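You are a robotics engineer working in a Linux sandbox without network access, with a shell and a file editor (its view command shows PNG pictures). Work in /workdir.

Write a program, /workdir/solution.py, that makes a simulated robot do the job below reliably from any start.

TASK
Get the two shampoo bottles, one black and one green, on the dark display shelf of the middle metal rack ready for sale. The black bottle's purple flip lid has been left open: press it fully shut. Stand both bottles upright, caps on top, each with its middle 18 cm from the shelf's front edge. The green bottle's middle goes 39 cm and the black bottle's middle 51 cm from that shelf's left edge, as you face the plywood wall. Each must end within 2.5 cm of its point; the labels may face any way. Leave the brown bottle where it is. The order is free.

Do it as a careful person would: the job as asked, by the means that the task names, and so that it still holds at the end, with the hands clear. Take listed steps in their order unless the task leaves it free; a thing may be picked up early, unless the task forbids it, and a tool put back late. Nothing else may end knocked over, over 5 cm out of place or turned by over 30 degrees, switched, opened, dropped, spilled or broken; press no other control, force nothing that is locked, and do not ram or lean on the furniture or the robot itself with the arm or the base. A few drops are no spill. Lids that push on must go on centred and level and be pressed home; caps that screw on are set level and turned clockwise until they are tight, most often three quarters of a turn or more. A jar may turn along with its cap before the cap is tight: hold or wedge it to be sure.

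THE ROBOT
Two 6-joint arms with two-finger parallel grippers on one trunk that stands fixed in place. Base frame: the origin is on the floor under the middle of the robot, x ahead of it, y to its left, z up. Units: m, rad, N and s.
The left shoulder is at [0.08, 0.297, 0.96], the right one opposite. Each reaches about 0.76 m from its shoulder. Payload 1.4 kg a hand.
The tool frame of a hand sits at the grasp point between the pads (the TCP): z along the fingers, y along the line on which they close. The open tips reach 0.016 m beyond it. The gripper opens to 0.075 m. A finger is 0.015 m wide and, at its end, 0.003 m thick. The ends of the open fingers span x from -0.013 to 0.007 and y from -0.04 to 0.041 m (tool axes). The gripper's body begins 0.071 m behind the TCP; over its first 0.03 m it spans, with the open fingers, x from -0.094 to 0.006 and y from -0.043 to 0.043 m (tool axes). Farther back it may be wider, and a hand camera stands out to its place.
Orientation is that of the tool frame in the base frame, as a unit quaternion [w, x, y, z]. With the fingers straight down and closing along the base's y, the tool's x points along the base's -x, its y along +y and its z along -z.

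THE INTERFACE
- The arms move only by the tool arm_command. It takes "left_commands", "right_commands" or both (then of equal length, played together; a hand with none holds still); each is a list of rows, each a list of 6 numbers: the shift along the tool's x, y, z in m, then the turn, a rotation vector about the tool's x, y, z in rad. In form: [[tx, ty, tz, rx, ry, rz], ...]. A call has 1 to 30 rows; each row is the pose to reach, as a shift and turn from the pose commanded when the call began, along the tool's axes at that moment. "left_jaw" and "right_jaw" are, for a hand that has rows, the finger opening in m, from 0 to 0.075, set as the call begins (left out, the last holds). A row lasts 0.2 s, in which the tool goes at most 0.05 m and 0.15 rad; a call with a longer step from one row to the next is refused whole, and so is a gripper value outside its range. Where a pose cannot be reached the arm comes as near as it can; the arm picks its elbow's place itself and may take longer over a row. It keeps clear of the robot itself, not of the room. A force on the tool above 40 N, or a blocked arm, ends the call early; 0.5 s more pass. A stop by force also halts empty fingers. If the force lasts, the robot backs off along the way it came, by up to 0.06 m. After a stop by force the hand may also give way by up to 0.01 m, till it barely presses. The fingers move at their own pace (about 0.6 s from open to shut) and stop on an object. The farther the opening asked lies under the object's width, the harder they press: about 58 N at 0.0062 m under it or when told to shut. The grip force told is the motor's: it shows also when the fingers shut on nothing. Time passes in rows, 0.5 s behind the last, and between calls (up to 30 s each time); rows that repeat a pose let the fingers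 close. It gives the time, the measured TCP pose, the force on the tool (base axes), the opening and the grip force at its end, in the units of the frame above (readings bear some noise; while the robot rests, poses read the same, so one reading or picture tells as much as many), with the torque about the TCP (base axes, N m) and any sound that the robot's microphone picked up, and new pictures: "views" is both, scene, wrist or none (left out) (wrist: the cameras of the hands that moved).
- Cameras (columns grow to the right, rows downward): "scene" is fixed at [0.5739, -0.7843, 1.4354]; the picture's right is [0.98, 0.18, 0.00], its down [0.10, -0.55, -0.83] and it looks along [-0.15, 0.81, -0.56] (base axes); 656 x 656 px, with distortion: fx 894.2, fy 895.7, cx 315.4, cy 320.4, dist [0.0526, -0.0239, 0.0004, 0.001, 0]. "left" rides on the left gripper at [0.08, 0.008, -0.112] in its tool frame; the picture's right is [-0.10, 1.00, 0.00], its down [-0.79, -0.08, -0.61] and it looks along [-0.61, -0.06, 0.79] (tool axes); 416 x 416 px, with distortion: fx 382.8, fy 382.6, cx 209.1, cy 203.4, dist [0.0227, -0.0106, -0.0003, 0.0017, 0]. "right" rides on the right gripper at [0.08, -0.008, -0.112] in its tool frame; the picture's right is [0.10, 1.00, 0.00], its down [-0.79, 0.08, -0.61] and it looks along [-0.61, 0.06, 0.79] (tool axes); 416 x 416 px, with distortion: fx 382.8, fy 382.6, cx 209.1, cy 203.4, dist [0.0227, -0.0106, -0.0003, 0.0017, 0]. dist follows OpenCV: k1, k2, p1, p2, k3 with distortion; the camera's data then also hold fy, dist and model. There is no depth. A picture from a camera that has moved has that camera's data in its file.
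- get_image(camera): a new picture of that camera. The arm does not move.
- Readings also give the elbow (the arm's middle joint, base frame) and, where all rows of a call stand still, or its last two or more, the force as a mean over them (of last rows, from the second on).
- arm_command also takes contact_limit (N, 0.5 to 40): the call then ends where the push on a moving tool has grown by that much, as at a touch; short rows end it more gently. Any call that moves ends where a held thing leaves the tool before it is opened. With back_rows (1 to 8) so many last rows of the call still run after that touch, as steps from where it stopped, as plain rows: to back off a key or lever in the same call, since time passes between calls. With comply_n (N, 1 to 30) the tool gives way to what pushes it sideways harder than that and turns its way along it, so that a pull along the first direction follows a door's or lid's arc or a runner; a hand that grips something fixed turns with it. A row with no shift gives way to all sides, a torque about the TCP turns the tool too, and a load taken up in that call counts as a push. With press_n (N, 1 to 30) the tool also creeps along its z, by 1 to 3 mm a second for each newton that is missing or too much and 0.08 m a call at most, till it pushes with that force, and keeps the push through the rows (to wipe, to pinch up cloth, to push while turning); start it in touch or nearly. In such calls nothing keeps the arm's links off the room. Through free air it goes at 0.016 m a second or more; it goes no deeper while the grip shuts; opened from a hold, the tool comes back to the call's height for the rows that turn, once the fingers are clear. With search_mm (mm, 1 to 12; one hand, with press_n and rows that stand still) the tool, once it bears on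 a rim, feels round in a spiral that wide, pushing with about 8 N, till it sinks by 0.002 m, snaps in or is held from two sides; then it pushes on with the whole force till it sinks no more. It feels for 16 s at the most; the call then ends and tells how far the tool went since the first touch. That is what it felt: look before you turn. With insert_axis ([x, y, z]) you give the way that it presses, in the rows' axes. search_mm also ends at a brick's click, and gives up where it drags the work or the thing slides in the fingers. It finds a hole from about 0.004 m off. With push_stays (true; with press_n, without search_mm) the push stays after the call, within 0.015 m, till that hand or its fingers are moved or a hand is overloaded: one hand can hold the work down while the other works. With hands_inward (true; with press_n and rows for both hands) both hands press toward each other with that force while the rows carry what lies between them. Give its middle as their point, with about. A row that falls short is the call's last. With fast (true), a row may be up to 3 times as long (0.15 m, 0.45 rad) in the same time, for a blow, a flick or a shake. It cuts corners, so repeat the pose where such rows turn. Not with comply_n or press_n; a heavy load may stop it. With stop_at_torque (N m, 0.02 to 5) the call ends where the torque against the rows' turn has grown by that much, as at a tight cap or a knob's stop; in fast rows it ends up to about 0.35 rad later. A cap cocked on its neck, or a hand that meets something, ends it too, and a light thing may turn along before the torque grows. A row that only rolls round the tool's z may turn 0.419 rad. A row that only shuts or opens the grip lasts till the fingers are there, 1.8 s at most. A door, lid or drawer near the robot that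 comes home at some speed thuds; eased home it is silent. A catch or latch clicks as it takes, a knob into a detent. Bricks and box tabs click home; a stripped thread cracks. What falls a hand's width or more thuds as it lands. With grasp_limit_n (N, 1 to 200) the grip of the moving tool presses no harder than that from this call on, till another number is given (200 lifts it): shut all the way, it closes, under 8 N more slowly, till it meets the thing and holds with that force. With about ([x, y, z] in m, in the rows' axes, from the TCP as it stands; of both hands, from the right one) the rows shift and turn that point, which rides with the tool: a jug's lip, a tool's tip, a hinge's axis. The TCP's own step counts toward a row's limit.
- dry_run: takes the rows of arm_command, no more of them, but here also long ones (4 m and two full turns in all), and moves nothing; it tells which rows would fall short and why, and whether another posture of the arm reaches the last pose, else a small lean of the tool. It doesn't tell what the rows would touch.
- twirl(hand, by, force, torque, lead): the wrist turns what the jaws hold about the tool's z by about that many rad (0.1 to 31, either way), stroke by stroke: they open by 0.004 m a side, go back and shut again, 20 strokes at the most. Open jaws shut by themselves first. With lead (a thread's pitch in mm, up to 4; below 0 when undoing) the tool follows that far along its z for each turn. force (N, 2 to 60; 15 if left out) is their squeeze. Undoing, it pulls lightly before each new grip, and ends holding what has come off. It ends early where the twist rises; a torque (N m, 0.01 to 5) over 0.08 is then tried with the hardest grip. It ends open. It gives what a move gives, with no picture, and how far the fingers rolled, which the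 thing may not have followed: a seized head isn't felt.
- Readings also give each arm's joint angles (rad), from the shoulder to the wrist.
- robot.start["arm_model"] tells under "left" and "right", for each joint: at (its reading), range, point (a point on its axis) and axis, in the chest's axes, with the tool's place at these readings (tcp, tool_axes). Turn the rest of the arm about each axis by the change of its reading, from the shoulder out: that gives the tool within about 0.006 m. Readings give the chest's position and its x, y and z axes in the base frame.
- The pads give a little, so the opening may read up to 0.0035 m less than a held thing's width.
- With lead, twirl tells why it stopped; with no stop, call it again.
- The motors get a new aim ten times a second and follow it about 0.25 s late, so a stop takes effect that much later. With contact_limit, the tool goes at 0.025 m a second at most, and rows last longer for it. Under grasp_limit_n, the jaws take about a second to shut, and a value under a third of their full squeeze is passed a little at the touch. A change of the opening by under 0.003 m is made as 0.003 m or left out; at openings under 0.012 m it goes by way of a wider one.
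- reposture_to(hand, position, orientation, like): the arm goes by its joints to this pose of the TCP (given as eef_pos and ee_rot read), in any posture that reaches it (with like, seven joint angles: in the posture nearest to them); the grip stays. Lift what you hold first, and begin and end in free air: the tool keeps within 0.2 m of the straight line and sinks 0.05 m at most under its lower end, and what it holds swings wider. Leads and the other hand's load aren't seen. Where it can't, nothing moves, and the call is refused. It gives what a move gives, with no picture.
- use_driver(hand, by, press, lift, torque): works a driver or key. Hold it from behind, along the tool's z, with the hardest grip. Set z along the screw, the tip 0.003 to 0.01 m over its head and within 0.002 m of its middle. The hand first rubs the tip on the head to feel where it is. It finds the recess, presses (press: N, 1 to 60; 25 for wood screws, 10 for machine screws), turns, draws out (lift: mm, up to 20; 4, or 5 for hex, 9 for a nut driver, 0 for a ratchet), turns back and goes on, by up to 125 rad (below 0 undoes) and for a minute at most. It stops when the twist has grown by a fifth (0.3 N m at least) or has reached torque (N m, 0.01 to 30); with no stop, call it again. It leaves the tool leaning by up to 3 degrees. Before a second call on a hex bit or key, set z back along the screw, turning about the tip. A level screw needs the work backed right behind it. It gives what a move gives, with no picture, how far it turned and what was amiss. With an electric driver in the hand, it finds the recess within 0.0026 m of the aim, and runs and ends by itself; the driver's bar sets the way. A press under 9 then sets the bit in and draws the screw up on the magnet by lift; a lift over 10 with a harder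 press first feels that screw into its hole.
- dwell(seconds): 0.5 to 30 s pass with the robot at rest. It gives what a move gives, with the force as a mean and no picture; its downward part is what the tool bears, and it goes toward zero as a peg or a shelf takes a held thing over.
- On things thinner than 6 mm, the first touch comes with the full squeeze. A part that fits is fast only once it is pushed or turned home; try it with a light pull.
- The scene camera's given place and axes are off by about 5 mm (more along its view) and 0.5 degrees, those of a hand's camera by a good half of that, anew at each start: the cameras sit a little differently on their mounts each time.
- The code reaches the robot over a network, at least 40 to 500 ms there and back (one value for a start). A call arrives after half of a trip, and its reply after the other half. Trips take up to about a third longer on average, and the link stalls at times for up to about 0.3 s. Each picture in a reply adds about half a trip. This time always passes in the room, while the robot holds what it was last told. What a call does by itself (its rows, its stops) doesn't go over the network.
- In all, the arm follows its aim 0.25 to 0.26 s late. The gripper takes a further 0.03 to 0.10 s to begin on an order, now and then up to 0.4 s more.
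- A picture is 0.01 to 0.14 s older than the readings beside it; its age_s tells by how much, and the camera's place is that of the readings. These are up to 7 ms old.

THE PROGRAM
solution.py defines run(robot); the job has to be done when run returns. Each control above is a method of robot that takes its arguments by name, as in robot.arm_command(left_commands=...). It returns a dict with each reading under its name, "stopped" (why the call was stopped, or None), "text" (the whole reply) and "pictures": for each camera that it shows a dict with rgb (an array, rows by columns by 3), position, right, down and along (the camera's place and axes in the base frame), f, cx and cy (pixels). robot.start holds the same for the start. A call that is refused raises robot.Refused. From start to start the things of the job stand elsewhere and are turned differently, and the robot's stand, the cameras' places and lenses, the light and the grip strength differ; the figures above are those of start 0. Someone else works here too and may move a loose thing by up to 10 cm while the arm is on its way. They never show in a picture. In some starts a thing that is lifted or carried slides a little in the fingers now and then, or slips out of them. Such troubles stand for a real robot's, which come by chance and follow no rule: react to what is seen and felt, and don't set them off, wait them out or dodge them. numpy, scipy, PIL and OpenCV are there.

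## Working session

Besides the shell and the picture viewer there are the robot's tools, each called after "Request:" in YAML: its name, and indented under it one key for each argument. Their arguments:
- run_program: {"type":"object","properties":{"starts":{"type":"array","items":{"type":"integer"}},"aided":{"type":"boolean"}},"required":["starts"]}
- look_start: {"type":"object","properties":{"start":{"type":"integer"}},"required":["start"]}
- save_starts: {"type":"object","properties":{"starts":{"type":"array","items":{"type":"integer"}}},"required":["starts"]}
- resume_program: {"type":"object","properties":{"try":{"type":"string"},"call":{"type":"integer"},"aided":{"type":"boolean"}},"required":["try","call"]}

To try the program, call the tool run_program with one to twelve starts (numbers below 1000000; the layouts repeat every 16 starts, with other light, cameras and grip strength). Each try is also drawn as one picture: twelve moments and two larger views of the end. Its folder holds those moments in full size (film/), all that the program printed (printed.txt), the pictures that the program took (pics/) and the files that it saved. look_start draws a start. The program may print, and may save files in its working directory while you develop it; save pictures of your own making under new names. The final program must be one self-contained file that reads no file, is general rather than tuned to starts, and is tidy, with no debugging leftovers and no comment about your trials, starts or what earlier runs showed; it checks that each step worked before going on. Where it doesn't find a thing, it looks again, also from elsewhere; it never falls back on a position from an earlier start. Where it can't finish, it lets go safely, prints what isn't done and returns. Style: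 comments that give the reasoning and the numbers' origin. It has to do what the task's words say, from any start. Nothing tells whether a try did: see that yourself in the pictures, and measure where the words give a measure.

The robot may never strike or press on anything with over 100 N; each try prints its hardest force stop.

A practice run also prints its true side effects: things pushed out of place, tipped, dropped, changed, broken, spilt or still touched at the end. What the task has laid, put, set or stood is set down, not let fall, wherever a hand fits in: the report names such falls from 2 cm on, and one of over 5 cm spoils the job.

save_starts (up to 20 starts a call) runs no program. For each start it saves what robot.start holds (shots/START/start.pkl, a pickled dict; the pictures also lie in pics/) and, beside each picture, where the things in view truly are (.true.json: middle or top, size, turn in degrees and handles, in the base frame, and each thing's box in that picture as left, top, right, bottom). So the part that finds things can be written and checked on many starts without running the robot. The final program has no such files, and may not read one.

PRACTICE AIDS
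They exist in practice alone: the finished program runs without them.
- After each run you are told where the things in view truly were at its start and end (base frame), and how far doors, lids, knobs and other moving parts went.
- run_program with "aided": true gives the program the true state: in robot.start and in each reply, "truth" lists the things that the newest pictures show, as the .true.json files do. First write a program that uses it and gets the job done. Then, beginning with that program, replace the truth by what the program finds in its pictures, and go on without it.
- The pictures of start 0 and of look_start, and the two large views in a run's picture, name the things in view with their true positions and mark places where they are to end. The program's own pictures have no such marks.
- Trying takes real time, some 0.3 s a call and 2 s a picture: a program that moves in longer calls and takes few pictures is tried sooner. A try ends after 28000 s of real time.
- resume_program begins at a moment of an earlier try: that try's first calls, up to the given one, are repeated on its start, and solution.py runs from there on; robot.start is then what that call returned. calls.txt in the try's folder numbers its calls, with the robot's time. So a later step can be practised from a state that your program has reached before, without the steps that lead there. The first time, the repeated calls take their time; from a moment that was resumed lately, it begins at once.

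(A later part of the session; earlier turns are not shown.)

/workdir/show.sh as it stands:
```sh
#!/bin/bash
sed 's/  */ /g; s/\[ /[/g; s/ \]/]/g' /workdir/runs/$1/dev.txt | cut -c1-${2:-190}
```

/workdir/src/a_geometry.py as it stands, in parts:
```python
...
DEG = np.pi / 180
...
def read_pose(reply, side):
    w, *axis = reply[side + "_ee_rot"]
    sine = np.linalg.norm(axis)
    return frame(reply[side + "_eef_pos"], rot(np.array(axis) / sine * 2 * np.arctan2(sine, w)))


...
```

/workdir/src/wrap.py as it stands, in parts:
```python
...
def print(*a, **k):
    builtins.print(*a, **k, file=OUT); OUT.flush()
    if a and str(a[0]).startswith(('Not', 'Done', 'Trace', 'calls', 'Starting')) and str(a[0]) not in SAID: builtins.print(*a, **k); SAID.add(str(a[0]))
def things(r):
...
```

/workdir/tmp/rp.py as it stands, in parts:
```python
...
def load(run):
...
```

```bash
cd /workdir; ./show.sh 015_start39 | tail -70; cat tmp/v4.py; cat tmp/rp.py
```

```text
Starting the step again: the black bottle has slipped in the fingers.
#37 down z39.3 [-0.6 21.] W3.6 gap36.4 T[413 -85 721] tilt19 lid0.0
Starting the step again: the right hand cannot reach [0.3 -0.1 0.8].
#37 down z39.3 [-0.6 21.] W3.6 gap36.4 T[413 -85 721] tilt19 lid0.0
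Starting the step again: the right hand cannot reach [0.3 -0.1 0.8].
#37 down z39.3 [-0.6 21.] W3.6 gap36.4 T[413 -85 721] tilt19 lid0.0
Starting the step again: the right hand cannot reach [0.3 -0.1 0.8].
#37 down z39.3 [-0.6 21.] W3.6 gap36.4 T[413 -85 721] tilt19 lid0.0
Starting the step again: the right hand cannot reach [0.3 -0.1 0.8].
#37 down z39.3 [-0.6 21.] W3.6 gap36.4 T[413 -85 721] tilt19 lid0.0
Starting the step again: the right hand cannot reach [0.3 -0.1 0.8].
#37 down z39.3 [-0.6 21.] W3.6 gap36.4 T[413 -85 721] tilt19 lid0.0
Starting the step again: the right hand cannot reach [0.3 -0.1 0.8].
#37 down z39.3 [-0.6 21.] W3.6 gap36.4 T[413 -85 721] tilt19 lid0.0
Starting the step again: the right hand cannot reach [0.3 -0.1 0.8].
#37 down z39.3 [-0.6 21.] W3.6 gap36.4 T[413 -85 721] tilt19 lid0.0
Starting the step again: the right hand cannot reach [0.3 -0.1 0.8].
#37 down z39.3 [-0.6 21.] W3.6 gap36.4 T[413 -85 721] tilt19 lid0.0
Starting the step again: the right hand cannot reach [0.3 -0.1 0.8].
#37 down z39.3 [-0.6 21.] W3.6 gap36.4 T[413 -85 721] tilt19 lid0.0
Starting the step again: the right hand cannot reach [0.3 -0.1 0.8].
#37 down z39.3 [-0.6 21.] W3.6 gap36.4 T[413 -85 721] tilt19 lid0.0
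Starting the step again: the right hand cannot reach [0.3 -0.1 0.8].
#37 down z39.3 [-0.6 21.] W3.6 gap36.4 T[413 -85 721] tilt19 lid0.0
Starting the step again: the right hand cannot reach [0.3 -0.1 0.8].
#37 down z39.3 [-0.6 21.] W3.6 gap36.4 T[413 -85 721] tilt19 lid0.0
Starting the step again: the right hand cannot reach [0.3 -0.1 0.8].
#37 down z39.3 [-0.6 21.] W3.6 gap36.4 T[413 -85 721] tilt19 lid0.0
Starting the step again: the right hand cannot reach [0.3 -0.1 0.8].
#37 down z39.3 [-0.6 21.] W3.6 gap36.4 T[413 -85 721] tilt19 lid0.0
Starting the step again: the right hand cannot reach [0.3 -0.1 0.8].
#37 down z39.3 [-0.6 21.] W3.6 gap36.4 T[413 -85 721] tilt19 lid0.0
Starting the step again: the right hand cannot reach [0.3 -0.1 0.8].
#37 down z39.3 [-0.6 21.] W3.6 gap36.4 T[413 -85 721] tilt19 lid0.0
Starting the step again: the right hand cannot reach [0.3 -0.1 0.8].
#37 down z39.3 [-0.6 21.] W3.6 gap36.4 T[413 -85 721] tilt19 lid0.0
Starting the step again: the right hand cannot reach [0.3 -0.1 0.8].
#37 down z39.3 [-0.6 21.] W3.6 gap36.4 T[413 -85 721] tilt19 lid0.0
Starting the step again: the right hand cannot reach [0.3 -0.1 0.8].
#37 down z39.3 [-0.6 21.] W3.6 gap36.4 T[413 -85 721] tilt19 lid0.0
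Starting the step again: the right hand cannot reach [0.3 -0.1 0.8].
#37 down z39.3 [-0.6 21.] W3.6 gap36.4 T[413 -85 721] tilt19 lid0.0
Starting the step again: the right hand cannot reach [0.3 -0.1 0.8].
#37 down z39.3 [-0.6 21.] W3.6 gap36.4 T[413 -85 721] tilt19 lid0.0
Starting the step again: the right hand cannot reach [0.3 -0.1 0.8].
#37 down z39.3 [-0.6 21.] W3.6 gap36.4 T[413 -85 721] tilt19 lid0.0
Traceback (most recent call last):
 File "solution.py", line 1314, in run
 try: _run(SPY)
 ~~~~^^^^^
 File "solution.py", line 1254, in run
 job.work()
 ~~~~~~~~^^
 File "solution.py", line 1248, in work
 self.recover()
 ~~~~~~~~~~~~^^
 File "solution.py", line 1227, in recover
 self.set_down()
 ~~~~~~~~~~~~~^^
 File "solution.py", line 1166, in set_down
 hand.go(self.held_at(foot), step=CREEP)
 ~~~~~~~^^^^^^^^^^^^^^^^^^^^^^^^^^^^^^^^
 File "solution.py", line 771, in go
 self.send(self.rows_through(goals, step), opening)
 ~~~~~~~~~~~~~~~~~^^^^^^^^^^^^^
 File "solution.py", line 756, in rows_through
 raise Setback(f"the {self.side} hand cannot reach {goal[:3, 3].round(2)}")
<run_path>.Setback: the right hand cannot reach [0.3 -0.1 0.8]

calls 37 pictures 24 real 88
import sys; sys.path.insert(0,'/workdir/tmp')
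from rp import *
S,pics,T=replay(sys.argv[1]); ns=[int(a) for a in sys.argv[2:]]; ims=[]
for p in pics:
    if p.n in ns:
        t=time.time(); W,seen=redo(p); ims.append(diag(W,p,f'{p.side} {p.n}')); s=''
        if W.held:
            n=W.held[1]; g=np.linalg.inv(W.held[2]); s=f"tcp{g[:3,3]*1000} z{W.x[AT[n][2]]*1000:.1f} lean{W.x[AT[n][3:5]]/DEG} c{place(W.pose(n),[0,0,.105])*1000} T{p.T[n]['centre']} {p.T[n]['tilt']}"
        print(p.n,seen,sup(W),s,round(time.time()-t,1))
cv2.imwrite('tmp/w.png',tools.grid(ims,3))
import sys,time,glob; sys.path.insert(0,'/workdir')
import tools,pickle
exec(''.join(open(f).read() for f in sorted(glob.glob('/workdir/src/[a-z]_*.py'))))
np.set_printoptions(precision=1,suppress=True,linewidth=200)
exec('def things(r):'+open('/workdir/src/wrap.py').read().split('def things(r):')[1].split('class Spy')[0])
def load(run):
    L=pickle.load(open(glob.glob(f'/workdir/runs/{run}/log.pkl')[0],'rb')); S=L[0][2]; G={s:white_balance(S['pictures'][s]['rgb']) for s in SIDES}; T=things(S); pics=[]; n=0
    for l in L[1:]:
        if l[0]=='see':
            if pics: pics[-1].saved=l[2]
            continue
        n+=1; T.update(things(l[2]))
        for c in l[2].get('pictures',{}):
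            if c in SIDES: p=Picture(l[2],c,G[c]); p.n=n; p.T=dict(T); pics.append(p)
    return S,pics,T
def status(W,T):
    rk=W.pose('rack'); o=np.array(T['shelf']['top'])+[-.178,.001,0]; s=f"rk{(rk[:3,3]-o)*1000} {W.x[AT['rack'][3]]/DEG:.1f}"
    for n in BOTTLES:
        if n in W.known:
            p=place(np.linalg.inv(rk),W.pose(n)[:3,3])[:2]
            s+=f" {n[:3]}{((p-(np.array(T[n]['centre'])-o)[:2]) if n in T else p)*1000} {W.x[AT[n][5]]/DEG:.0f}"
    return s+f" lid{W.x[AT['black'][6]]/DEG:.0f}"
def sup(W):
    d={}
    for (n,p),c in W.support.items():
        k=n[:3] if n!='rack' else f'r{p}'; d[k]=d.get(k,0)+c
    return ' '.join(f'{k}:{c[0]}/{c[1]}' for k,c in d.items() if c[1])+' J'+str([int(W.jumps[n]) for n in BOTTLES])
def diag(W,pic,tag='',sc=1.,rows=335):
    im=cv2.resize(tools.gam(pic.data['rgb'][:,:,::-1]),None,fx=sc,fy=sc,interpolation=cv2.INTER_CUBIC)
    for (name,part),(P,n,uv) in W.expected_edges(pic,W.x,W.known).items():
        col=(RACK_EDGES[part][2],"wood") if name=="rack" else (BOTTLES[name].colours[part],None)
        f,o=pic.find_edges(uv,n,*col,4); sh=pic.shows(uv)
        for (u,v),ff,oo,s in zip(uv,f,o,sh):
            if s: cv2.circle(im,(int(round(((u+.5)*sc-.5)*16)),int(round(((v+.5)*sc-.5)*16))),15,(255,255,0) if ff and abs(oo)<2 else (0,200,255) if ff else (0,0,255),-1,cv2.LINE_AA,4)
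    cv2.putText(im,tag,(5,int(rows*sc)-6),0,0.5,(0,255,255),1); return im[:int(rows*sc)]
def new(S):
    W=World({s:Chain(S,s) for s in SIDES}); W.reset(AT['black'][[6]],80*DEG,.3); return W
def replay(run):
    """yields (world after, picture) as the run had them"""
    S,pics,T=load(run)
    for p in pics:
        W=new(S); W.x,W.cov,W.last,W.known=pickle.loads(p.saved[0])[:4]; W.found=set(W.known)|p.saved[2]; W.rack_points=[0,0,0] if p.n>8 else [0]
        extra=pickle.loads(p.saved[0])[4:]
        if extra: W.held=extra[0]
        p.W0=W; W1=new(S); W1.x=p.saved[1]; W1.known=p.saved[2]; W1.rack_points=W.rack_points; p.W=W1
    return S,pics,T
class FH:
    def __init__(s,W,side,reading,q): s.world,s.side,s.reading,s.q=W,side,reading,q
    pose=Hand.pose
def redo(p):
    import copy
    W=copy.deepcopy(p.W0); h=W.held
    if h: W.held=(FH(W,h[0],*(h[3:] or (p.tool,p.q))),h[1],h[2])
    seen=W.see(p); return W,seen
```

```bash
cd /workdir; ls runs | tail -20; ls runs/015_start39 runs/015_start39/film; cat tmp/v3.py
```

```text
011_start22
011_start24
011_start25
011_start26
011_start28
011_start30
011_start31
012_start13
013_start10
013_start5
014_start10
014_start5
015_start10
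015_start32
015_start33
015_start34
015_start35
015_start36
015_start38
015_start39
runs/015_start39:
calls.txt
dev.txt
film
film.png
log.pkl
pics
printed.txt
solution.py

runs/015_start39/film:
00_0s.png
01_5s.png
02_19s.png
03_24s.png
04_38s.png
05_43s.png
06_58s.png
07_64s.png
08_77s.png
09_83s.png
10_97s.png
11_97s.png
import sys; sys.path.insert(0,'/workdir/tmp')
from rp import *
S,pics,T=replay(sys.argv[1]); ns=[int(a) for a in sys.argv[3:]]; sc=float(sys.argv[2])
ims=[diag(p.W,p,f'{p.side} {p.n}',sc) for p in pics if p.n in ns]
cv2.imwrite('tmp/w.png',tools.grid(ims,int(3.2/sc)))
```

```bash
cd /workdir; ./show.sh 015_start39 | head -50 | tail -32; python3 tmp/v4.py 015_start39 28 29 30 31 32 33 34 35 36 37
```

```text
 #20 t=54.2 STOP=None heard=click
#20 press6 d[0.2 -0.7 -0.1][-0.3 0. 0.1] T[450 -84 705] tilt0 lid0.1
#22 see r bla[48 -37]y0e[-2.4 -3.3] gre[30 45]y-1e[-2.2 -2.9] bro[201 145]y-1e[-2. -1.9] lid-0/0.0 | bla:64/72 bro:55/56 gre:67/68 r0:50/51 J [0, 0, 0]
#23 see r bla[48 -37]y0e[-2.5 -3.2] gre[30 45]y-1e[-2.2 -2.9] lid-1/0.0 | bla:79/87 gre:25/29 r0:48/55 J [0, 0, 0]
#24 see l gre[29 45]y-1e[-2.5 -3.2] bro[201 145]y-0e[-2.2 -2.1] lid-1/0.0 | bla:0/1 bro:62/72 gre:58/63 r0:61/61 J [0, 0, 0]
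PLAN black ('right', np.float64(168.0), 50, 0.06, array([-68.9, -0.4, 57.9]))
#26 see r bla[47 -37]y0e[-2.6 -3.4] gre[30 45]y-1e[-2.3 -3.] lid-1/0.0 | bla:106/108 gre:124/128 r0:51/51 J [0, 0, 0]
#28 see r bla[47 -37]y0e[-2.6 -3.2] gre[30 45]y-1e[-2.3 -2.9] lid-2/0.0 | bla:91/126 gre:72/81 r0:44/44 J [0, 0, 0]
#28 in1 d[-1.6 -1.1 -1.3][-0.2 0.3 0.] T[450 -84 705] tilt0 lid0.0
#29 see r bla[48 -37]y0e[-2.5 -3.2] gre[30 45]y-1e[-2.3 -2.9] lid-2/0.0 | bla:132/167 gre:50/70 r0:42/43 J [1, 0, 0]
#30 in0.5 d[-0.4 0.1 -0.6][0. 0.1 -0.] T[450 -84 705] tilt0 lid0.0
#31 see r bla[48 -37]y0e[-2.4 -3.3] gre[30 45]y-1e[-2.2 -3.] lid-2/0.0 | bla:113/150 gre:49/64 r0:31/40 J [1, 0, 0]
#31 in0 d[1. -0.2 -1.5][0. 0.2 -0.2] T[450 -84 705] tilt0 lid0.0
#33 see l gre[30 45]y-1e[-2.4 -3.3] bro[201 145]y0e[-2. -2.1] lid-2/0.0 | bro:38/41 gre:65/72 r0:51/51 J [0, 1, 0]
#35 leg0 d[-2.4 -0.6 -2.1][-0.3 1. 0.5] W3.6 gap36.4
#36 see r lid-2/0.0 | J [0, 0, 0]
#37 see l gre[30 45]y-1e[-2.4 -2.7] lid-2/0.0 | gre:80/84 r0:57/60 r2:9/9 J [0, 0, 0]
#37 held tcp[27.3 0. 160.2] z39.3 [-0.6 21.] W3.6 gap36.4 T[413 -85 721] tilt19 lid0.0
Starting the step again: the black bottle has slipped in the fingers.
#37 down z39.3 [-0.6 21.] W3.6 gap36.4 T[413 -85 721] tilt19 lid0.0
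Starting the step again: the right hand cannot reach [0.3 -0.1 0.8].
#37 down z39.3 [-0.6 21.] W3.6 gap36.4 T[413 -85 721] tilt19 lid0.0
Starting the step again: the right hand cannot reach [0.3 -0.1 0.8].
#37 down z39.3 [-0.6 21.] W3.6 gap36.4 T[413 -85 721] tilt19 lid0.0
Starting the step again: the right hand cannot reach [0.3 -0.1 0.8].
#37 down z39.3 [-0.6 21.] W3.6 gap36.4 T[413 -85 721] tilt19 lid0.0
Starting the step again: the right hand cannot reach [0.3 -0.1 0.8].
#37 down z39.3 [-0.6 21.] W3.6 gap36.4 T[413 -85 721] tilt19 lid0.0
Starting the step again: the right hand cannot reach [0.3 -0.1 0.8].
#37 down z39.3 [-0.6 21.] W3.6 gap36.4 T[413 -85 721] tilt19 lid0.0
Starting the step again: the right hand cannot reach [0.3 -0.1 0.8].
#37 down z39.3 [-0.6 21.] W3.6 gap36.4 T[413 -85 721] tilt19 lid0.0
28 {'green', 'black'} gre:72/81 bla:91/126 r0:44/44 J[0, 0, 0]  0.2
29 {'green', 'black'} bla:132/167 gre:50/70 r0:42/43 J[1, 0, 0]  0.1
31 {'green', 'black'} bla:113/150 gre:49/64 r0:31/40 J[1, 0, 0]  0.1
33 {'brown', 'green'} bro:38/41 gre:75/85 r0:57/64 r2:0/6 J[0, 1, 0] tcp[ 22.3   0.  167.2] z17.6 lean[ 0.5 20. ] c[412.5 -83.3 715.6] T[0.45, -0.083, 0.706] 1 0.1
36 set()  J[0, 0, 0] tcp[  7.3   0.  160.2] z19.0 lean[-0.3  1. ] c[388.2 -83.2 723.3] T[0.414, -0.085, 0.721] 19 0.5
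37 {'green'} gre:80/84 r0:57/60 r2:9/9 J[0, 0, 0] tcp[ 27.3   0.  160.2] z39.3 lean[-0.6 21. ] c[351.1 -83.5 736.7] T[0.413, -0.085, 0.721] 19 0.6
```

View /workdir/tmp/w.png

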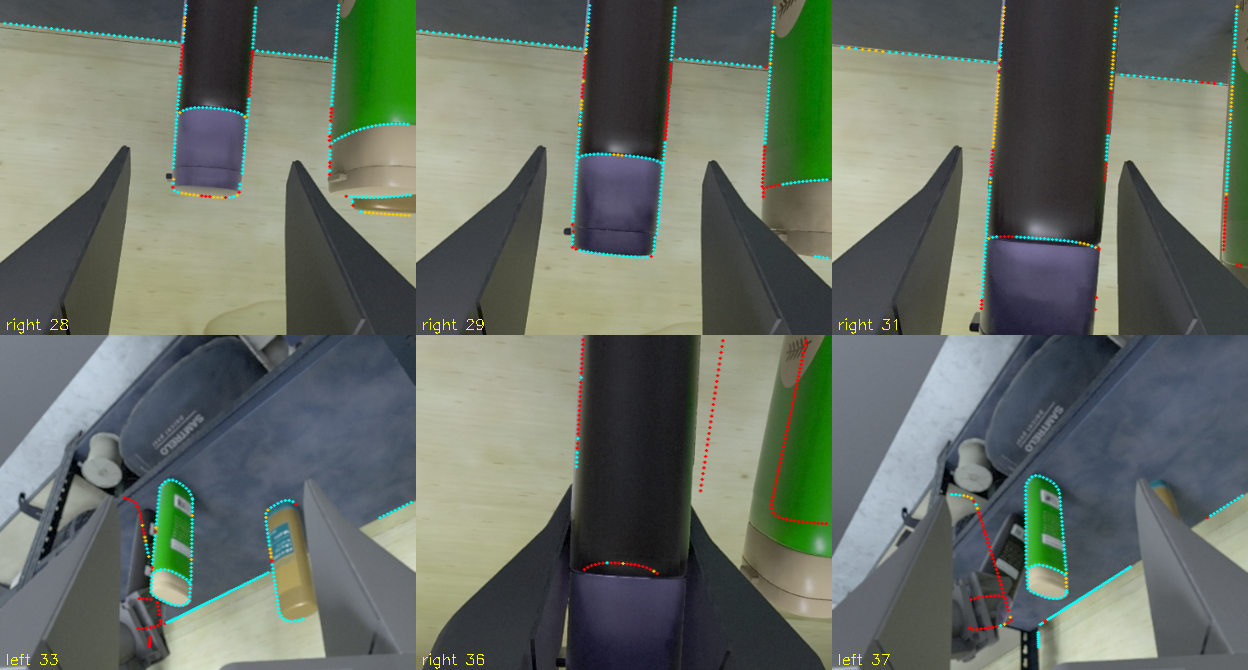

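```bash
cd /workdir; for s in 32; do ./show.sh 015_start$s 150| grep -v '^#[0-9]* see' | grep -v ' in[01]' | tail -n +5 | head -120; done
```

```text
 #20 t=58.0 STOP=None heard=click
#20 press6 d[-0.2 -1.6 1.2][-0.2 -0.1 -0.5] T[511 75 705] tilt0 lid0.4
PLAN black ('left', np.float64(168.0), 50, 0.075, array([-68.9, -0.2, 57.9]))
#35 leg0 d[-1.2 1.3 -2.3][0.3 0.4 -0.1] W3.6 gap36.5
#36 held tcp[1.6 0.5 164.2] z14.5 [0.3 0.6] W3.6 gap36.5 T[499 79 716] tilt4 lid0.0
#37 leg1 d[-0.7 -0.1 -0.5][0.1 0.2 -0.3] W3.6 gap36.5
#38 leg2 d[0.6 0.7 0.8][0.1 0. -0.2] W3.6 gap36.5
#39 leg3 d[0.6 0.3 1.][0.2 -0. -0.2] W3.6 gap36.5
#41 held tcp[11. 0.7 174.8] z2.2 [0.1 -8.6] W3.6 gap36.5 T[531 32 708] tilt6 lid0.0
Starting the step again: the black bottle has slipped in the fingers.
#41 down z2.2 [0.1 -8.6] W3.6 gap36.5 T[531 32 708] tilt6 lid0.0
#43 down z2.3 [0.1 0.5] T[546 30 707] tilt3 lid0.0
PLAN black ('right', np.float64(168.0), 50, 0.075, array([-68.9, 2.3, 57.9]))
#60 leg0 d[-0.5 0.4 0.7][0.1 0. -0.3] W3.6 gap36.5
#62 held tcp[4. 1.2 166.2] z18.3 [-0.1 5.6] W3.6 gap36.5 T[546 26 720] tilt5 lid0.0
Starting the step again: the black bottle has slipped in the fingers.
#62 down z18.3 [-0.1 5.6] W3.6 gap36.5 T[546 26 720] tilt5 lid0.0
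#64 down z2.4 [-0.2 -0.8] T[540 24 706] tilt2 lid0.0
PLAN black ('right', np.float64(168.0), 50, 0.075, array([-68.9, 3.4, 57.9]))
#79 leg0 d[-0.3 1.1 0.][0.2 -0.1 -0.3] W3.6 gap36.5
#81 held tcp[7.7 0.1 165.8] z14.5 [0.1 2.] W3.6 gap36.5 T[545 24 718] tilt3 lid0.0
#83 leg1 d[0.3 -1.1 -3.7][-0.4 0.2 -0.1] W3.6 gap36.5
#84 leg2 d[1.1 -0.1 -2.][-0.3 0.1 0.1] W3.9 gap36.5
#85 held tcp[7.2 0.9 165.8] z10.4 [-0.6 0.1] W3.9 gap36.5 T[560 -10 713] tilt2 lid0.0
#86 leg3 d[2.4 0.6 -1.8][-0.1 -0.4 -0.4] W4.1 gap36.5
#87 leg4 d[2.4 0.5 0.6][0.1 -0.4 -0.4] W4.2 gap36.5
#88 leg5 d[2.7 -0.4 0.4][0. -0.5 -0.1] W4.2 gap36.5
#89 held tcp[7.1 1.2 165.6] z14.3 [-0.1 -0.5] W4.2 gap36.5 T[586 -58 717] tilt1 lid0.0
#89 down z14.3 [-0.1 -0.5] W4.1 gap36.5 T[586 -58 717] tilt1 lid0.0
#91 down z0.2 [0.3 -0.1] T[590 -57 706] tilt1 lid0.0
PLAN green ('left', np.float64(168.0), 50, 0.075, array([-68.9, -0.1, 57.9]))
#106 leg0 d[1.7 -0.1 2.4][0.2 -0.8 -0.] W3.6 gap35.3
#108 held tcp[8.1 0.6 167.8] z16.3 [0.1 2.7] W3.6 gap35.3 T[491 313 718] tilt5
Starting the step again: the green bottle has slipped in the fingers.
#108 down z16.3 [0.1 2.7] W3.6 gap35.3 T[491 313 718] tilt5
#110 down z3.4 [-0. -0.2] T[486 313 704] tilt2
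PLAN green ('left', np.float64(168.0), 50, 0.075, array([-68.9, -0.3, 57.9]))
#124 leg0 d[0.9 0.2 1.6][-0.1 -0.4 0.] W3.6 gap35.3
#126 held tcp[7.1 0.5 168.] z15.0 [-0.3 2.7] W3.6 gap35.3 T[493 310 717] tilt5
Starting the step again: the green bottle has slipped in the fingers.
#126 down z15.0 [-0.3 2.7] W3.6 gap35.3 T[493 310 717] tilt5
#128 down z3.0 [-0.3 -0.2] T[488 310 704] tilt3
PLAN green ('left', np.float64(168.0), 50, 0.075, array([-68.9, -0.7, 57.9]))
#143 leg0 d[1.4 0.4 0.7][-0.1 -0.7 -0.1] W3.6 gap35.3
#145 held tcp[6.4 0.4 167.] z14.8 [-0.3 3.7] W3.6 gap35.3 T[495 306 716] tilt5
Starting the step again: the green bottle has slipped in the fingers.
#145 down z14.8 [-0.3 3.7] W3.6 gap35.3 T[495 306 716] tilt5
#147 down z4.2 [-0. -0.] T[488 306 703] tilt2
PLAN green ('left', np.float64(168.0), 50, 0.075, array([-68.9, -1.5, 57.9]))
#161 leg0 d[0.9 0.7 0.5][-0.1 -0.4 -0.] W3.6 gap35.3
#163 held tcp[15.3 0.5 166.] z15.1 [-0.1 -0.2] W3.6 gap35.3 T[497 304 717] tilt5
#165 leg1 d[-0.6 0.2 0.7][0.1 -0.3 0.1] W3.6 gap35.3
#166 leg2 d[0.8 -0.2 1.][0. -0.2 0.2] W3.5 gap35.3
#168 held tcp[1.2 0.8 165.9] z16.4 [-0.3 5.1] W3.5 gap35.3 T[504 271 717] tilt5
Starting the step again: the green bottle has slipped in the fingers.
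#168 down z16.4 [-0.3 5.1] W3.5 gap35.3 T[504 271 717] tilt5
#170 down z6.1 [0.1 0.] T[496 270 703] tilt1
PLAN green ('left', np.float64(168.0), 50, 0.075, array([-68.9, -2.1, 57.9]))
#184 leg0 d[1.2 0.5 0.8][-0.4 -0.4 -0.1] W3.6 gap35.3
#186 held tcp[7.5 0.5 166.8] z14.8 [-0.7 3.8] W3.6 gap35.3 T[507 268 717] tilt5
Starting the step again: the green bottle has slipped in the fingers.
#186 down z14.8 [-0.7 3.8] W3.6 gap35.3 T[507 268 717] tilt5
#188 down z3.7 [-0.2 -0.] T[500 267 703] tilt2
PLAN green ('left', np.float64(168.0), 50, 0.075, array([-68.9, -2.3, 57.9]))
#204 leg0 d[0.9 1.1 1.2][0.2 -0.3 0.1] W3.6 gap35.3
#206 held tcp[9.6 0.9 166.4] z16.6 [-0. -2.3] W3.6 gap35.3 T[498 263 717] tilt2
#208 leg1 d[0.2 -0.7 1.3][-0.2 -0.5 -0.3] W3.6 gap35.3
#209 leg2 d[-0.7 -0.5 1.1][0.2 -0.1 -0.2] W3.5 gap35.3
#210 leg3 d[-0.5 0. 1.][-0.1 -0. -0.2] W3.4 gap35.3
#211 held tcp[5.7 0.4 168.] z13.8 [-0. -0.2] W3.4 gap35.3 T[517 215 715] tilt3
#212 leg4 d[-0. 0.3 0.][-0.1 -0.2 -0.3] W3.3 gap35.3
#213 leg5 d[-0.5 -0.5 -1.1][-0.1 -0. -0.2] W3.3 gap35.3
#214 leg6 d[-0.7 -0. 0.4][0.1 -0.1 -0.2] W3.4 gap35.3
#215 held tcp[4.6 0.5 168.3] z14.8 [-0.1 -0.] W3.4 gap35.3 T[537 163 716] tilt3
#216 leg7 d[-1.4 0.3 -1.2][0.1 -0.1 -0.1] W3.3 gap35.3
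#217 leg8 d[-0.5 0.7 0.3][-0.1 -0.1 0.3] W3.4 gap35.3
#218 leg9 d[-0.5 0.7 -0.2][-0.1 -0. -0.3] W3.4 gap35.3
#220 held tcp[3.4 0.7 168.] z14.1 [-0.2 0.7] W3.4 gap35.3 T[560 114 715] tilt3
#222 leg10 d[-0.6 -0.9 1.2][0. -0. -0.3] W3.4 gap35.3
#223 leg11 d[-2.2 -0.2 0.6][-0. 0.2 -0.1] W3.3 gap35.3
#224 leg12 d[-1.5 -0.3 0.5][0. 0.1 -0.2] W3.3 gap35.3
#225 held tcp[1.4 0.6 167.6] z14.9 [-0.1 0.3] W3.3 gap35.3 T[582 64 715] tilt2
Starting the step again: the green bottle has slipped in the fingers.
#225 down z14.9 [-0.1 0.3] W3.3 gap35.3 T[582 64 715] tilt2
#227 down z2.9 [-0.3 -0.2] T[582 63 704] tilt2
Done.
calls 232 pictures 117 real 594
```

```bash
cd /workdir; ./show.sh 015_start32 170 | sed -n '/^#11[0-9]/,/^#13[0-9]/p' | head -40; python3 tmp/v4.py 015_start32 120 122 125 126 128
```

```text
#110 see l gre[82 314]y1e[-4.3 2.2] bro[202 414]y4e[-0.5 0.3] lid-1/-0.0 | bro:76/77 gre:105/136 r0:24/25 r1:24/24 J [0, 0, 0]
#110 down z3.4 [-0. -0.2] T[486 313 704] tilt2
#114 see l bla[187 -61]y-3e[-1.5 -1.9] gre[82 310]y0e[-1. 1.1] lid-1/-0.0 | bla:70/74 gre:62/68 r0:52/52 J [0, 0, 0]
#115 see r bla[188 -61]y-3e[-1.5 -2.2] lid-1/-0.0 | bla:73/77 r0:58/60 J [0, 0, 0]
PLAN green ('left', np.float64(168.0), 50, 0.075, array([-68.9, -0.3, 57.9]))
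#117 see l gre[81 310]y1e[-1.6 1.2] bro[202 414]y5e[-0.8 0.2] lid-1/-0.0 | bro:86/93 gre:110/115 r0:43/43 J [0, 0, 0]
#119 see l gre[81 310]y1e[-1.6 0.9] bro[202 414]y4e[-0.9 0.2] lid-1/-0.0 | bro:78/85 gre:105/121 r0:36/36 J [0, 0, 1]
#119 in1 d[-1.4 1.7 0.8][0.2 0.1 0.2] T[483 310 703] tilt0
#120 see l gre[81 310]y0e[-1.7 1.] bro[202 414]y4e[-0.9 0.2] lid-1/-0.0 | bro:71/84 gre:157/159 r0:31/31 J [0, 0, 0]
#120 in0.5 d[-0. -0.7 -1.4][0.1 -0.1 0.2] T[483 310 703] tilt0
#121 see l gre[81 310]y1e[-2.2 1.2] bro[202 414]y4e[-0.8 0.1] lid-1/-0.0 | bro:34/35 gre:169/185 r0:26/27 r1:14/14 J [0, 1, 0]
#121 in0 d[1.9 -0.2 0.2][0.1 -0.5 -0.1] T[483 310 703] tilt0
#123 see r bla[187 -61]y-3e[-1.7 -2.3] lid-1/-0.0 | bla:46/47 r0:50/50 r1:8/8 J [0, 0, 0]
#124 leg0 d[0.9 0.2 1.6][-0.1 -0.4 0.] W3.6 gap35.3
#125 see l gre[88 311]y0e[-3.9 2.2] bro[202 414]y4e[-0.6 -0.3] lid-1/-0.0 | bro:63/74 gre:108/138 r0:25/26 r1:25/26 J [0, 0, 8]
#126 see r gre[87 311]y0e[-6.4 2.2] lid-1/-0.0 | gre:32/34 r0:39/43 r1:12/12 J [0, 0, 0]
#126 held tcp[7.1 0.5 168.] z15.0 [-0.3 2.7] W3.6 gap35.3 T[493 310 717] tilt5
Starting the step again: the green bottle has slipped in the fingers.
#126 down z15.0 [-0.3 2.7] W3.6 gap35.3 T[493 310 717] tilt5
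#128 see l gre[83 311]y0e[-5. 1.6] bro[202 414]y4e[-0.7 -0.2] lid-1/-0.0 | bro:61/64 gre:107/137 r0:23/25 r1:24/25 J [0, 0, 0]
#128 down z3.0 [-0.3 -0.2] T[488 310 704] tilt3
#132 see l bla[187 -62]y-3e[-1.7 -2.7] gre[84 306]y1e[-0.3 0.2] lid-1/-0.0 | bla:69/74 gre:56/65 r0:52/53 J [0, 0, 0]
120 {'brown', 'green'} bro:71/84 gre:157/159 r0:31/31 J[0, 0, 0]  0.1
125 {'brown', 'green'} bro:63/74 gre:108/138 r0:25/26 r1:25/26 J[0, 0, 8] tcp[  8.1   0.5 167.7] z14.8 lean[-0.4  0.4] c[484.6 315.9 724.1] T[0.492, 0.31, 0.717] 5 0.6
126 {'green'} gre:34/39 r0:39/43 r1:12/12 J[0, 0, 0] tcp[  6.6   0.5 168. ] z15.0 lean[-0.3  3. ] c[483.3 316.  724.1] T[0.493, 0.31, 0.717] 5 0.2
128 {'brown', 'green'} bro:61/64 gre:107/137 r0:23/25 r1:24/25 J[0, 0, 0] tcp[  5.6   0.6 166.7] z3.0 lean[-0.3 -0.2] c[479.7 315.4 712.3] T[0.488, 0.31, 0.704] 3 0.1
```

View /workdir/tmp/w.png

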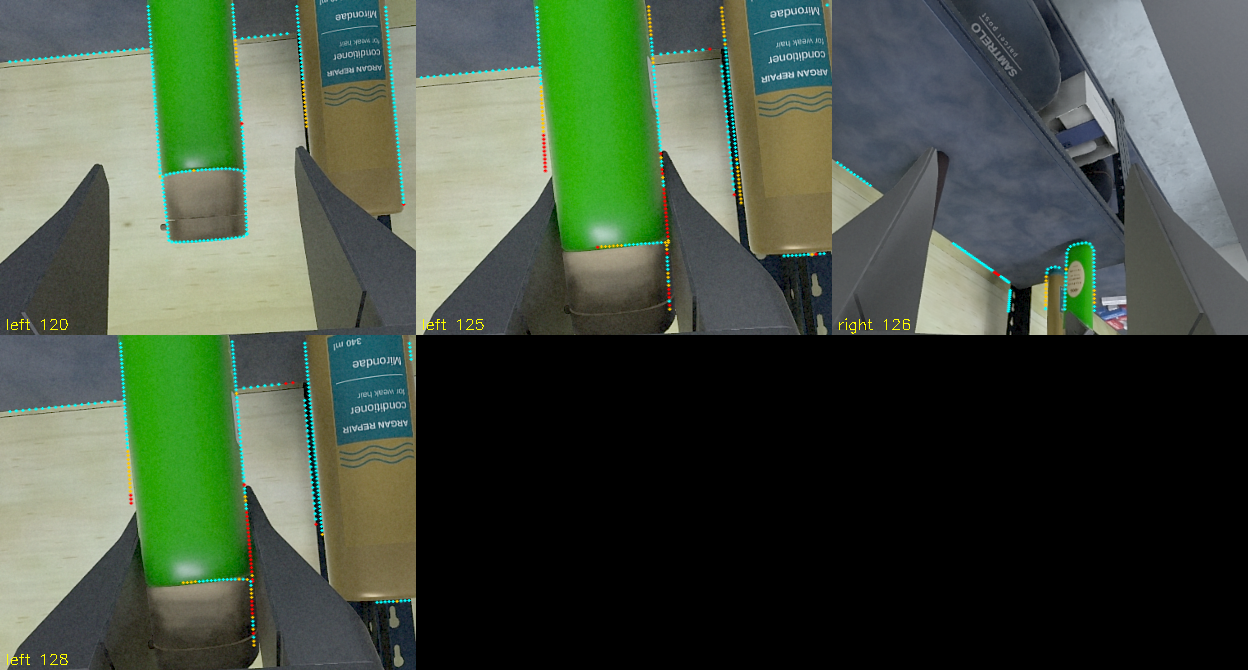

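```bash
cd /workdir; cat > tmp/t1.py <<'E'
import sys; sys.path.insert(0,'/workdir/tmp')
from rp import *
L=pickle.load(open(f'runs/{sys.argv[1]}/log.pkl','rb')); a,b=int(sys.argv[2]),int(sys.argv[3]); nm=sys.argv[4]; side=sys.argv[5]; n=0
for l in L[1:]:
    if l[0]=='see': continue
    n+=1
    if a<=n<=b:
        r=l[2]; T=things(r); p=read_pose(r,side); s=f"{n} {list(r.get('pictures',{}))} tcp{p[:3,3]*1000} pitch{np.arctan2(p[0,2],-p[2,2])/DEG:.1f} gap{r[side+'_finger_gap']*1000:.1f} F{np.array(r[side+'_ft_force'])} g{r[side+'_grasp_force']}"
        if nm in T: s+=f" c{np.array(T[nm]['centre'])*1000} t{T[nm].get('tilt')}"
        if nm+'lid' in T: s+=f" piv{np.array(T[nm+'lid']['pivot'])*1000}"
        print(s)
        if n==a: print(r.get('truth'))
E
python3 tmp/t1.py 015_start32 121 146 green left
```

```text
121 ['left'] tcp[485.3 311.8 776.6] pitch52.5 gap74.9 F[-3.   0.   2.2] g0.1 c[483. 310. 703.] t0 piv[625. 417. 609.]
[{'name': 'flip lid', 'centre': [0.589, -0.058, 0.815], 'handles': [[0.588, -0.078, 0.812]], 'moves': 'turns', 'axis': [-1.0, 0.05, 0.0], 'pivot': [0.59, -0.04, 0.811], 'now': -0.0, 'shut_open': [0.0, 165.0]}, {'name': 'shampoo bottle', 'centre': [0.589, -0.058, 0.705], 'size': [0.067, 0.038, 0.211], 'yaw': -3.0, 'tilt': 0, 'foot_top_z': [0.6, 0.811]}, {'name': 'middle rack display shelf', 'top': [0.578, 0.0, 0.6], 'size': [0.815, 0.327], 'yaw': -90.0}, {'name': 'shampoo bottle', 'centre': [0.483, 0.31, 0.703], 'size': [0.063, 0.036, 0.206], 'yaw': 0.0, 'tilt': 0, 'foot_top_z': [0.6, 0.806]}, {'name': 'flip lid', 'centre': [0.483, 0.31, 0.81], 'handles': [[0.483, 0.291, 0.807]], 'moves': 'turns', 'axis': [-1.0, 0.0, 0.0], 'pivot': [0.483, 0.328, 0.806], 'now': -0.0, 'shut_open': [0.0, 165.0]}, {'name': 'conditioner bottle', 'centre': [0.603,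 0.415, 0.706], 'size': [0.062, 0.044, 0.213], 'yaw': -86.0, 'tilt': 0, 'foot_top_z': [0.6, 0.813]}, {'name': 'flip lid', 'centre': [0.603, 0.415, 0.605], 'handles': [[0.579, 0.413, 0.608]], 'moves': 'turns', 'axis': [0.07, -1.0, 0.0], 'pivot': [0.625, 0.417, 0.609], 'now': 0.0, 'shut_open': [0.0, 165.0]}]
122 [] tcp[485.4 313.2 776.6] pitch52.4 gap35.3 F[-2.6 -1.1  1.7] g35.4 c[483. 310. 703.] t2 piv[625. 417. 609.]
123 ['right'] tcp[485.4 313.1 776.6] pitch52.4 gap35.3 F[-1.6 -1.2  1.1] g34.7 c[483. 310. 703.] t2 piv[625. 417. 609.]
124 [] tcp[501.5 314.6 791.3] pitch47.8 gap35.3 F[-1.  -0.2 -8.8] g35.2 c[492. 310. 717.] t5 piv[625. 417. 609.]
125 ['left'] tcp[501.5 314.7 791.2] pitch47.7 gap35.3 F[-1.2 -0.7 -6.9] g35.2 c[492. 310. 717.] t5 piv[625. 417. 609.]
126 ['right'] tcp[501.7 314.8 791.5] pitch47.7 gap35.3 F[ 0.2 -0.1 -6.4] g35.1 c[493. 310. 717.] t5 piv[625. 417. 609.]
127 [] tcp[493.  313.5 777.8] pitch50.6 gap35.3 F[ 0.7  0.8 -0.8] g34.3 c[488. 311. 704.] t3 piv[625. 417. 609.]
128 ['left'] tcp[492.9 314.1 776.8] pitch50.6 gap35.3 F[-4.1  0.5  3.7] g34.5 c[488. 310. 704.] t3 piv[625. 417. 609.]
129 [] tcp[492.9 315.  777.3] pitch50.6 gap35.3 F[ 0.7 -0.9 -1.2] g35.0 c[488. 310. 704.] t3 piv[625. 417. 609.]
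130 [] tcp[493.  314.8 777.3] pitch50.6 gap74.9 F[ 0.2 -0.3 -1.7] g0.1 c[485. 307. 703.] t1 piv[625. 417. 609.]
131 [] tcp[422.6 314.6 835.3] pitch50.7 gap74.9 F[ 4.8 -0.8 -3.2] g0.0 c[484. 308. 703.] t1 piv[625. 417. 609.]
132 ['left'] tcp[215.  272.4 997.7] pitch14.7 gap74.9 F[-0.5  0.1 -1.8] g0.0 c[484. 307. 703.] t0 piv[484. 325. 806.]
133 ['right'] tcp[215.1 272.4 997.9] pitch14.7 gap74.9 F[-0.3 -0.4 -1.8] g0.0 c[484. 307. 703.] t0 piv[484. 325. 806.]
134 [] tcp[418.  307.5 874. ] pitch32.0 gap74.9 F[-5.6 -0.7 -0.3] g0.0 c[484. 307. 703.] t0 piv[625. 417. 609.]
135 ['left'] tcp[418.  307.5 874.1] pitch32.0 gap74.9 F[-2.5 -0.7 -0.5] g0.0 c[484. 307. 703.] t0 piv[625. 417. 609.]
136 [] tcp[413.9 307.  830.3] pitch51.7 gap74.9 F[0.8 0.7 2.5] g0.1 c[484. 307. 703.] t0 piv[625. 417. 609.]
137 ['left'] tcp[414.1 308.7 832.6] pitch51.7 gap74.9 F[ 1.  -0.5 -2.2] g0.0 c[484. 307. 703.] t0 piv[625. 417. 609.]
138 [] tcp[417.5 307.4 832.6] pitch52.1 gap74.9 F[-3.9  0.   1.9] g0.0 c[484. 307. 703.] t0 piv[625. 417. 609.]
139 ['left'] tcp[450.1 308.8 803.8] pitch52.0 gap74.9 F[-2.6  0.6  1.8] g0.1 c[484. 307. 703.] t0 piv[625. 417. 609.]
140 ['left'] tcp[485.4 307.5 774.2] pitch52.1 gap74.9 F[-2.4  0.8  2.5] g0.0 c[484. 307. 703.] t0 piv[625. 417. 609.]
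141 [] tcp[487.6 308.1 775.3] pitch52.5 gap35.3 F[-0.6  2.   2.6] g34.8 c[484. 306. 703.] t1 piv[625. 417. 609.]
142 ['right'] tcp[487.7 308.1 775.3] pitch52.5 gap35.3 F[-1.1  1.4  1.8] g34.2 c[484. 306. 703.] t1 piv[625. 417. 609.]
143 [] tcp[504.1 310.  789.2] pitch48.2 gap35.3 F[-0.6  0.2 -6.3] g35.1 c[494. 306. 716.] t5 piv[625. 417. 609.]
144 ['left'] tcp[504.2 310.  789.3] pitch48.2 gap35.3 F[ 0.1  0.4 -6.4] g34.9 c[494. 306. 716.] t5 piv[625. 417. 609.]
145 ['right'] tcp[504.4 310.1 789.6] pitch48.2 gap35.3 F[-1.1 -0.6 -6.4] g34.7 c[495. 306. 716.] t5 piv[625. 417. 609.]
146 [] tcp[492.1 308.9 777.2] pitch51.8 gap35.3 F[ 0.   0.1 -1.4] g34.3 c[487. 306. 704.] t2 piv[625. 417. 609.]
```

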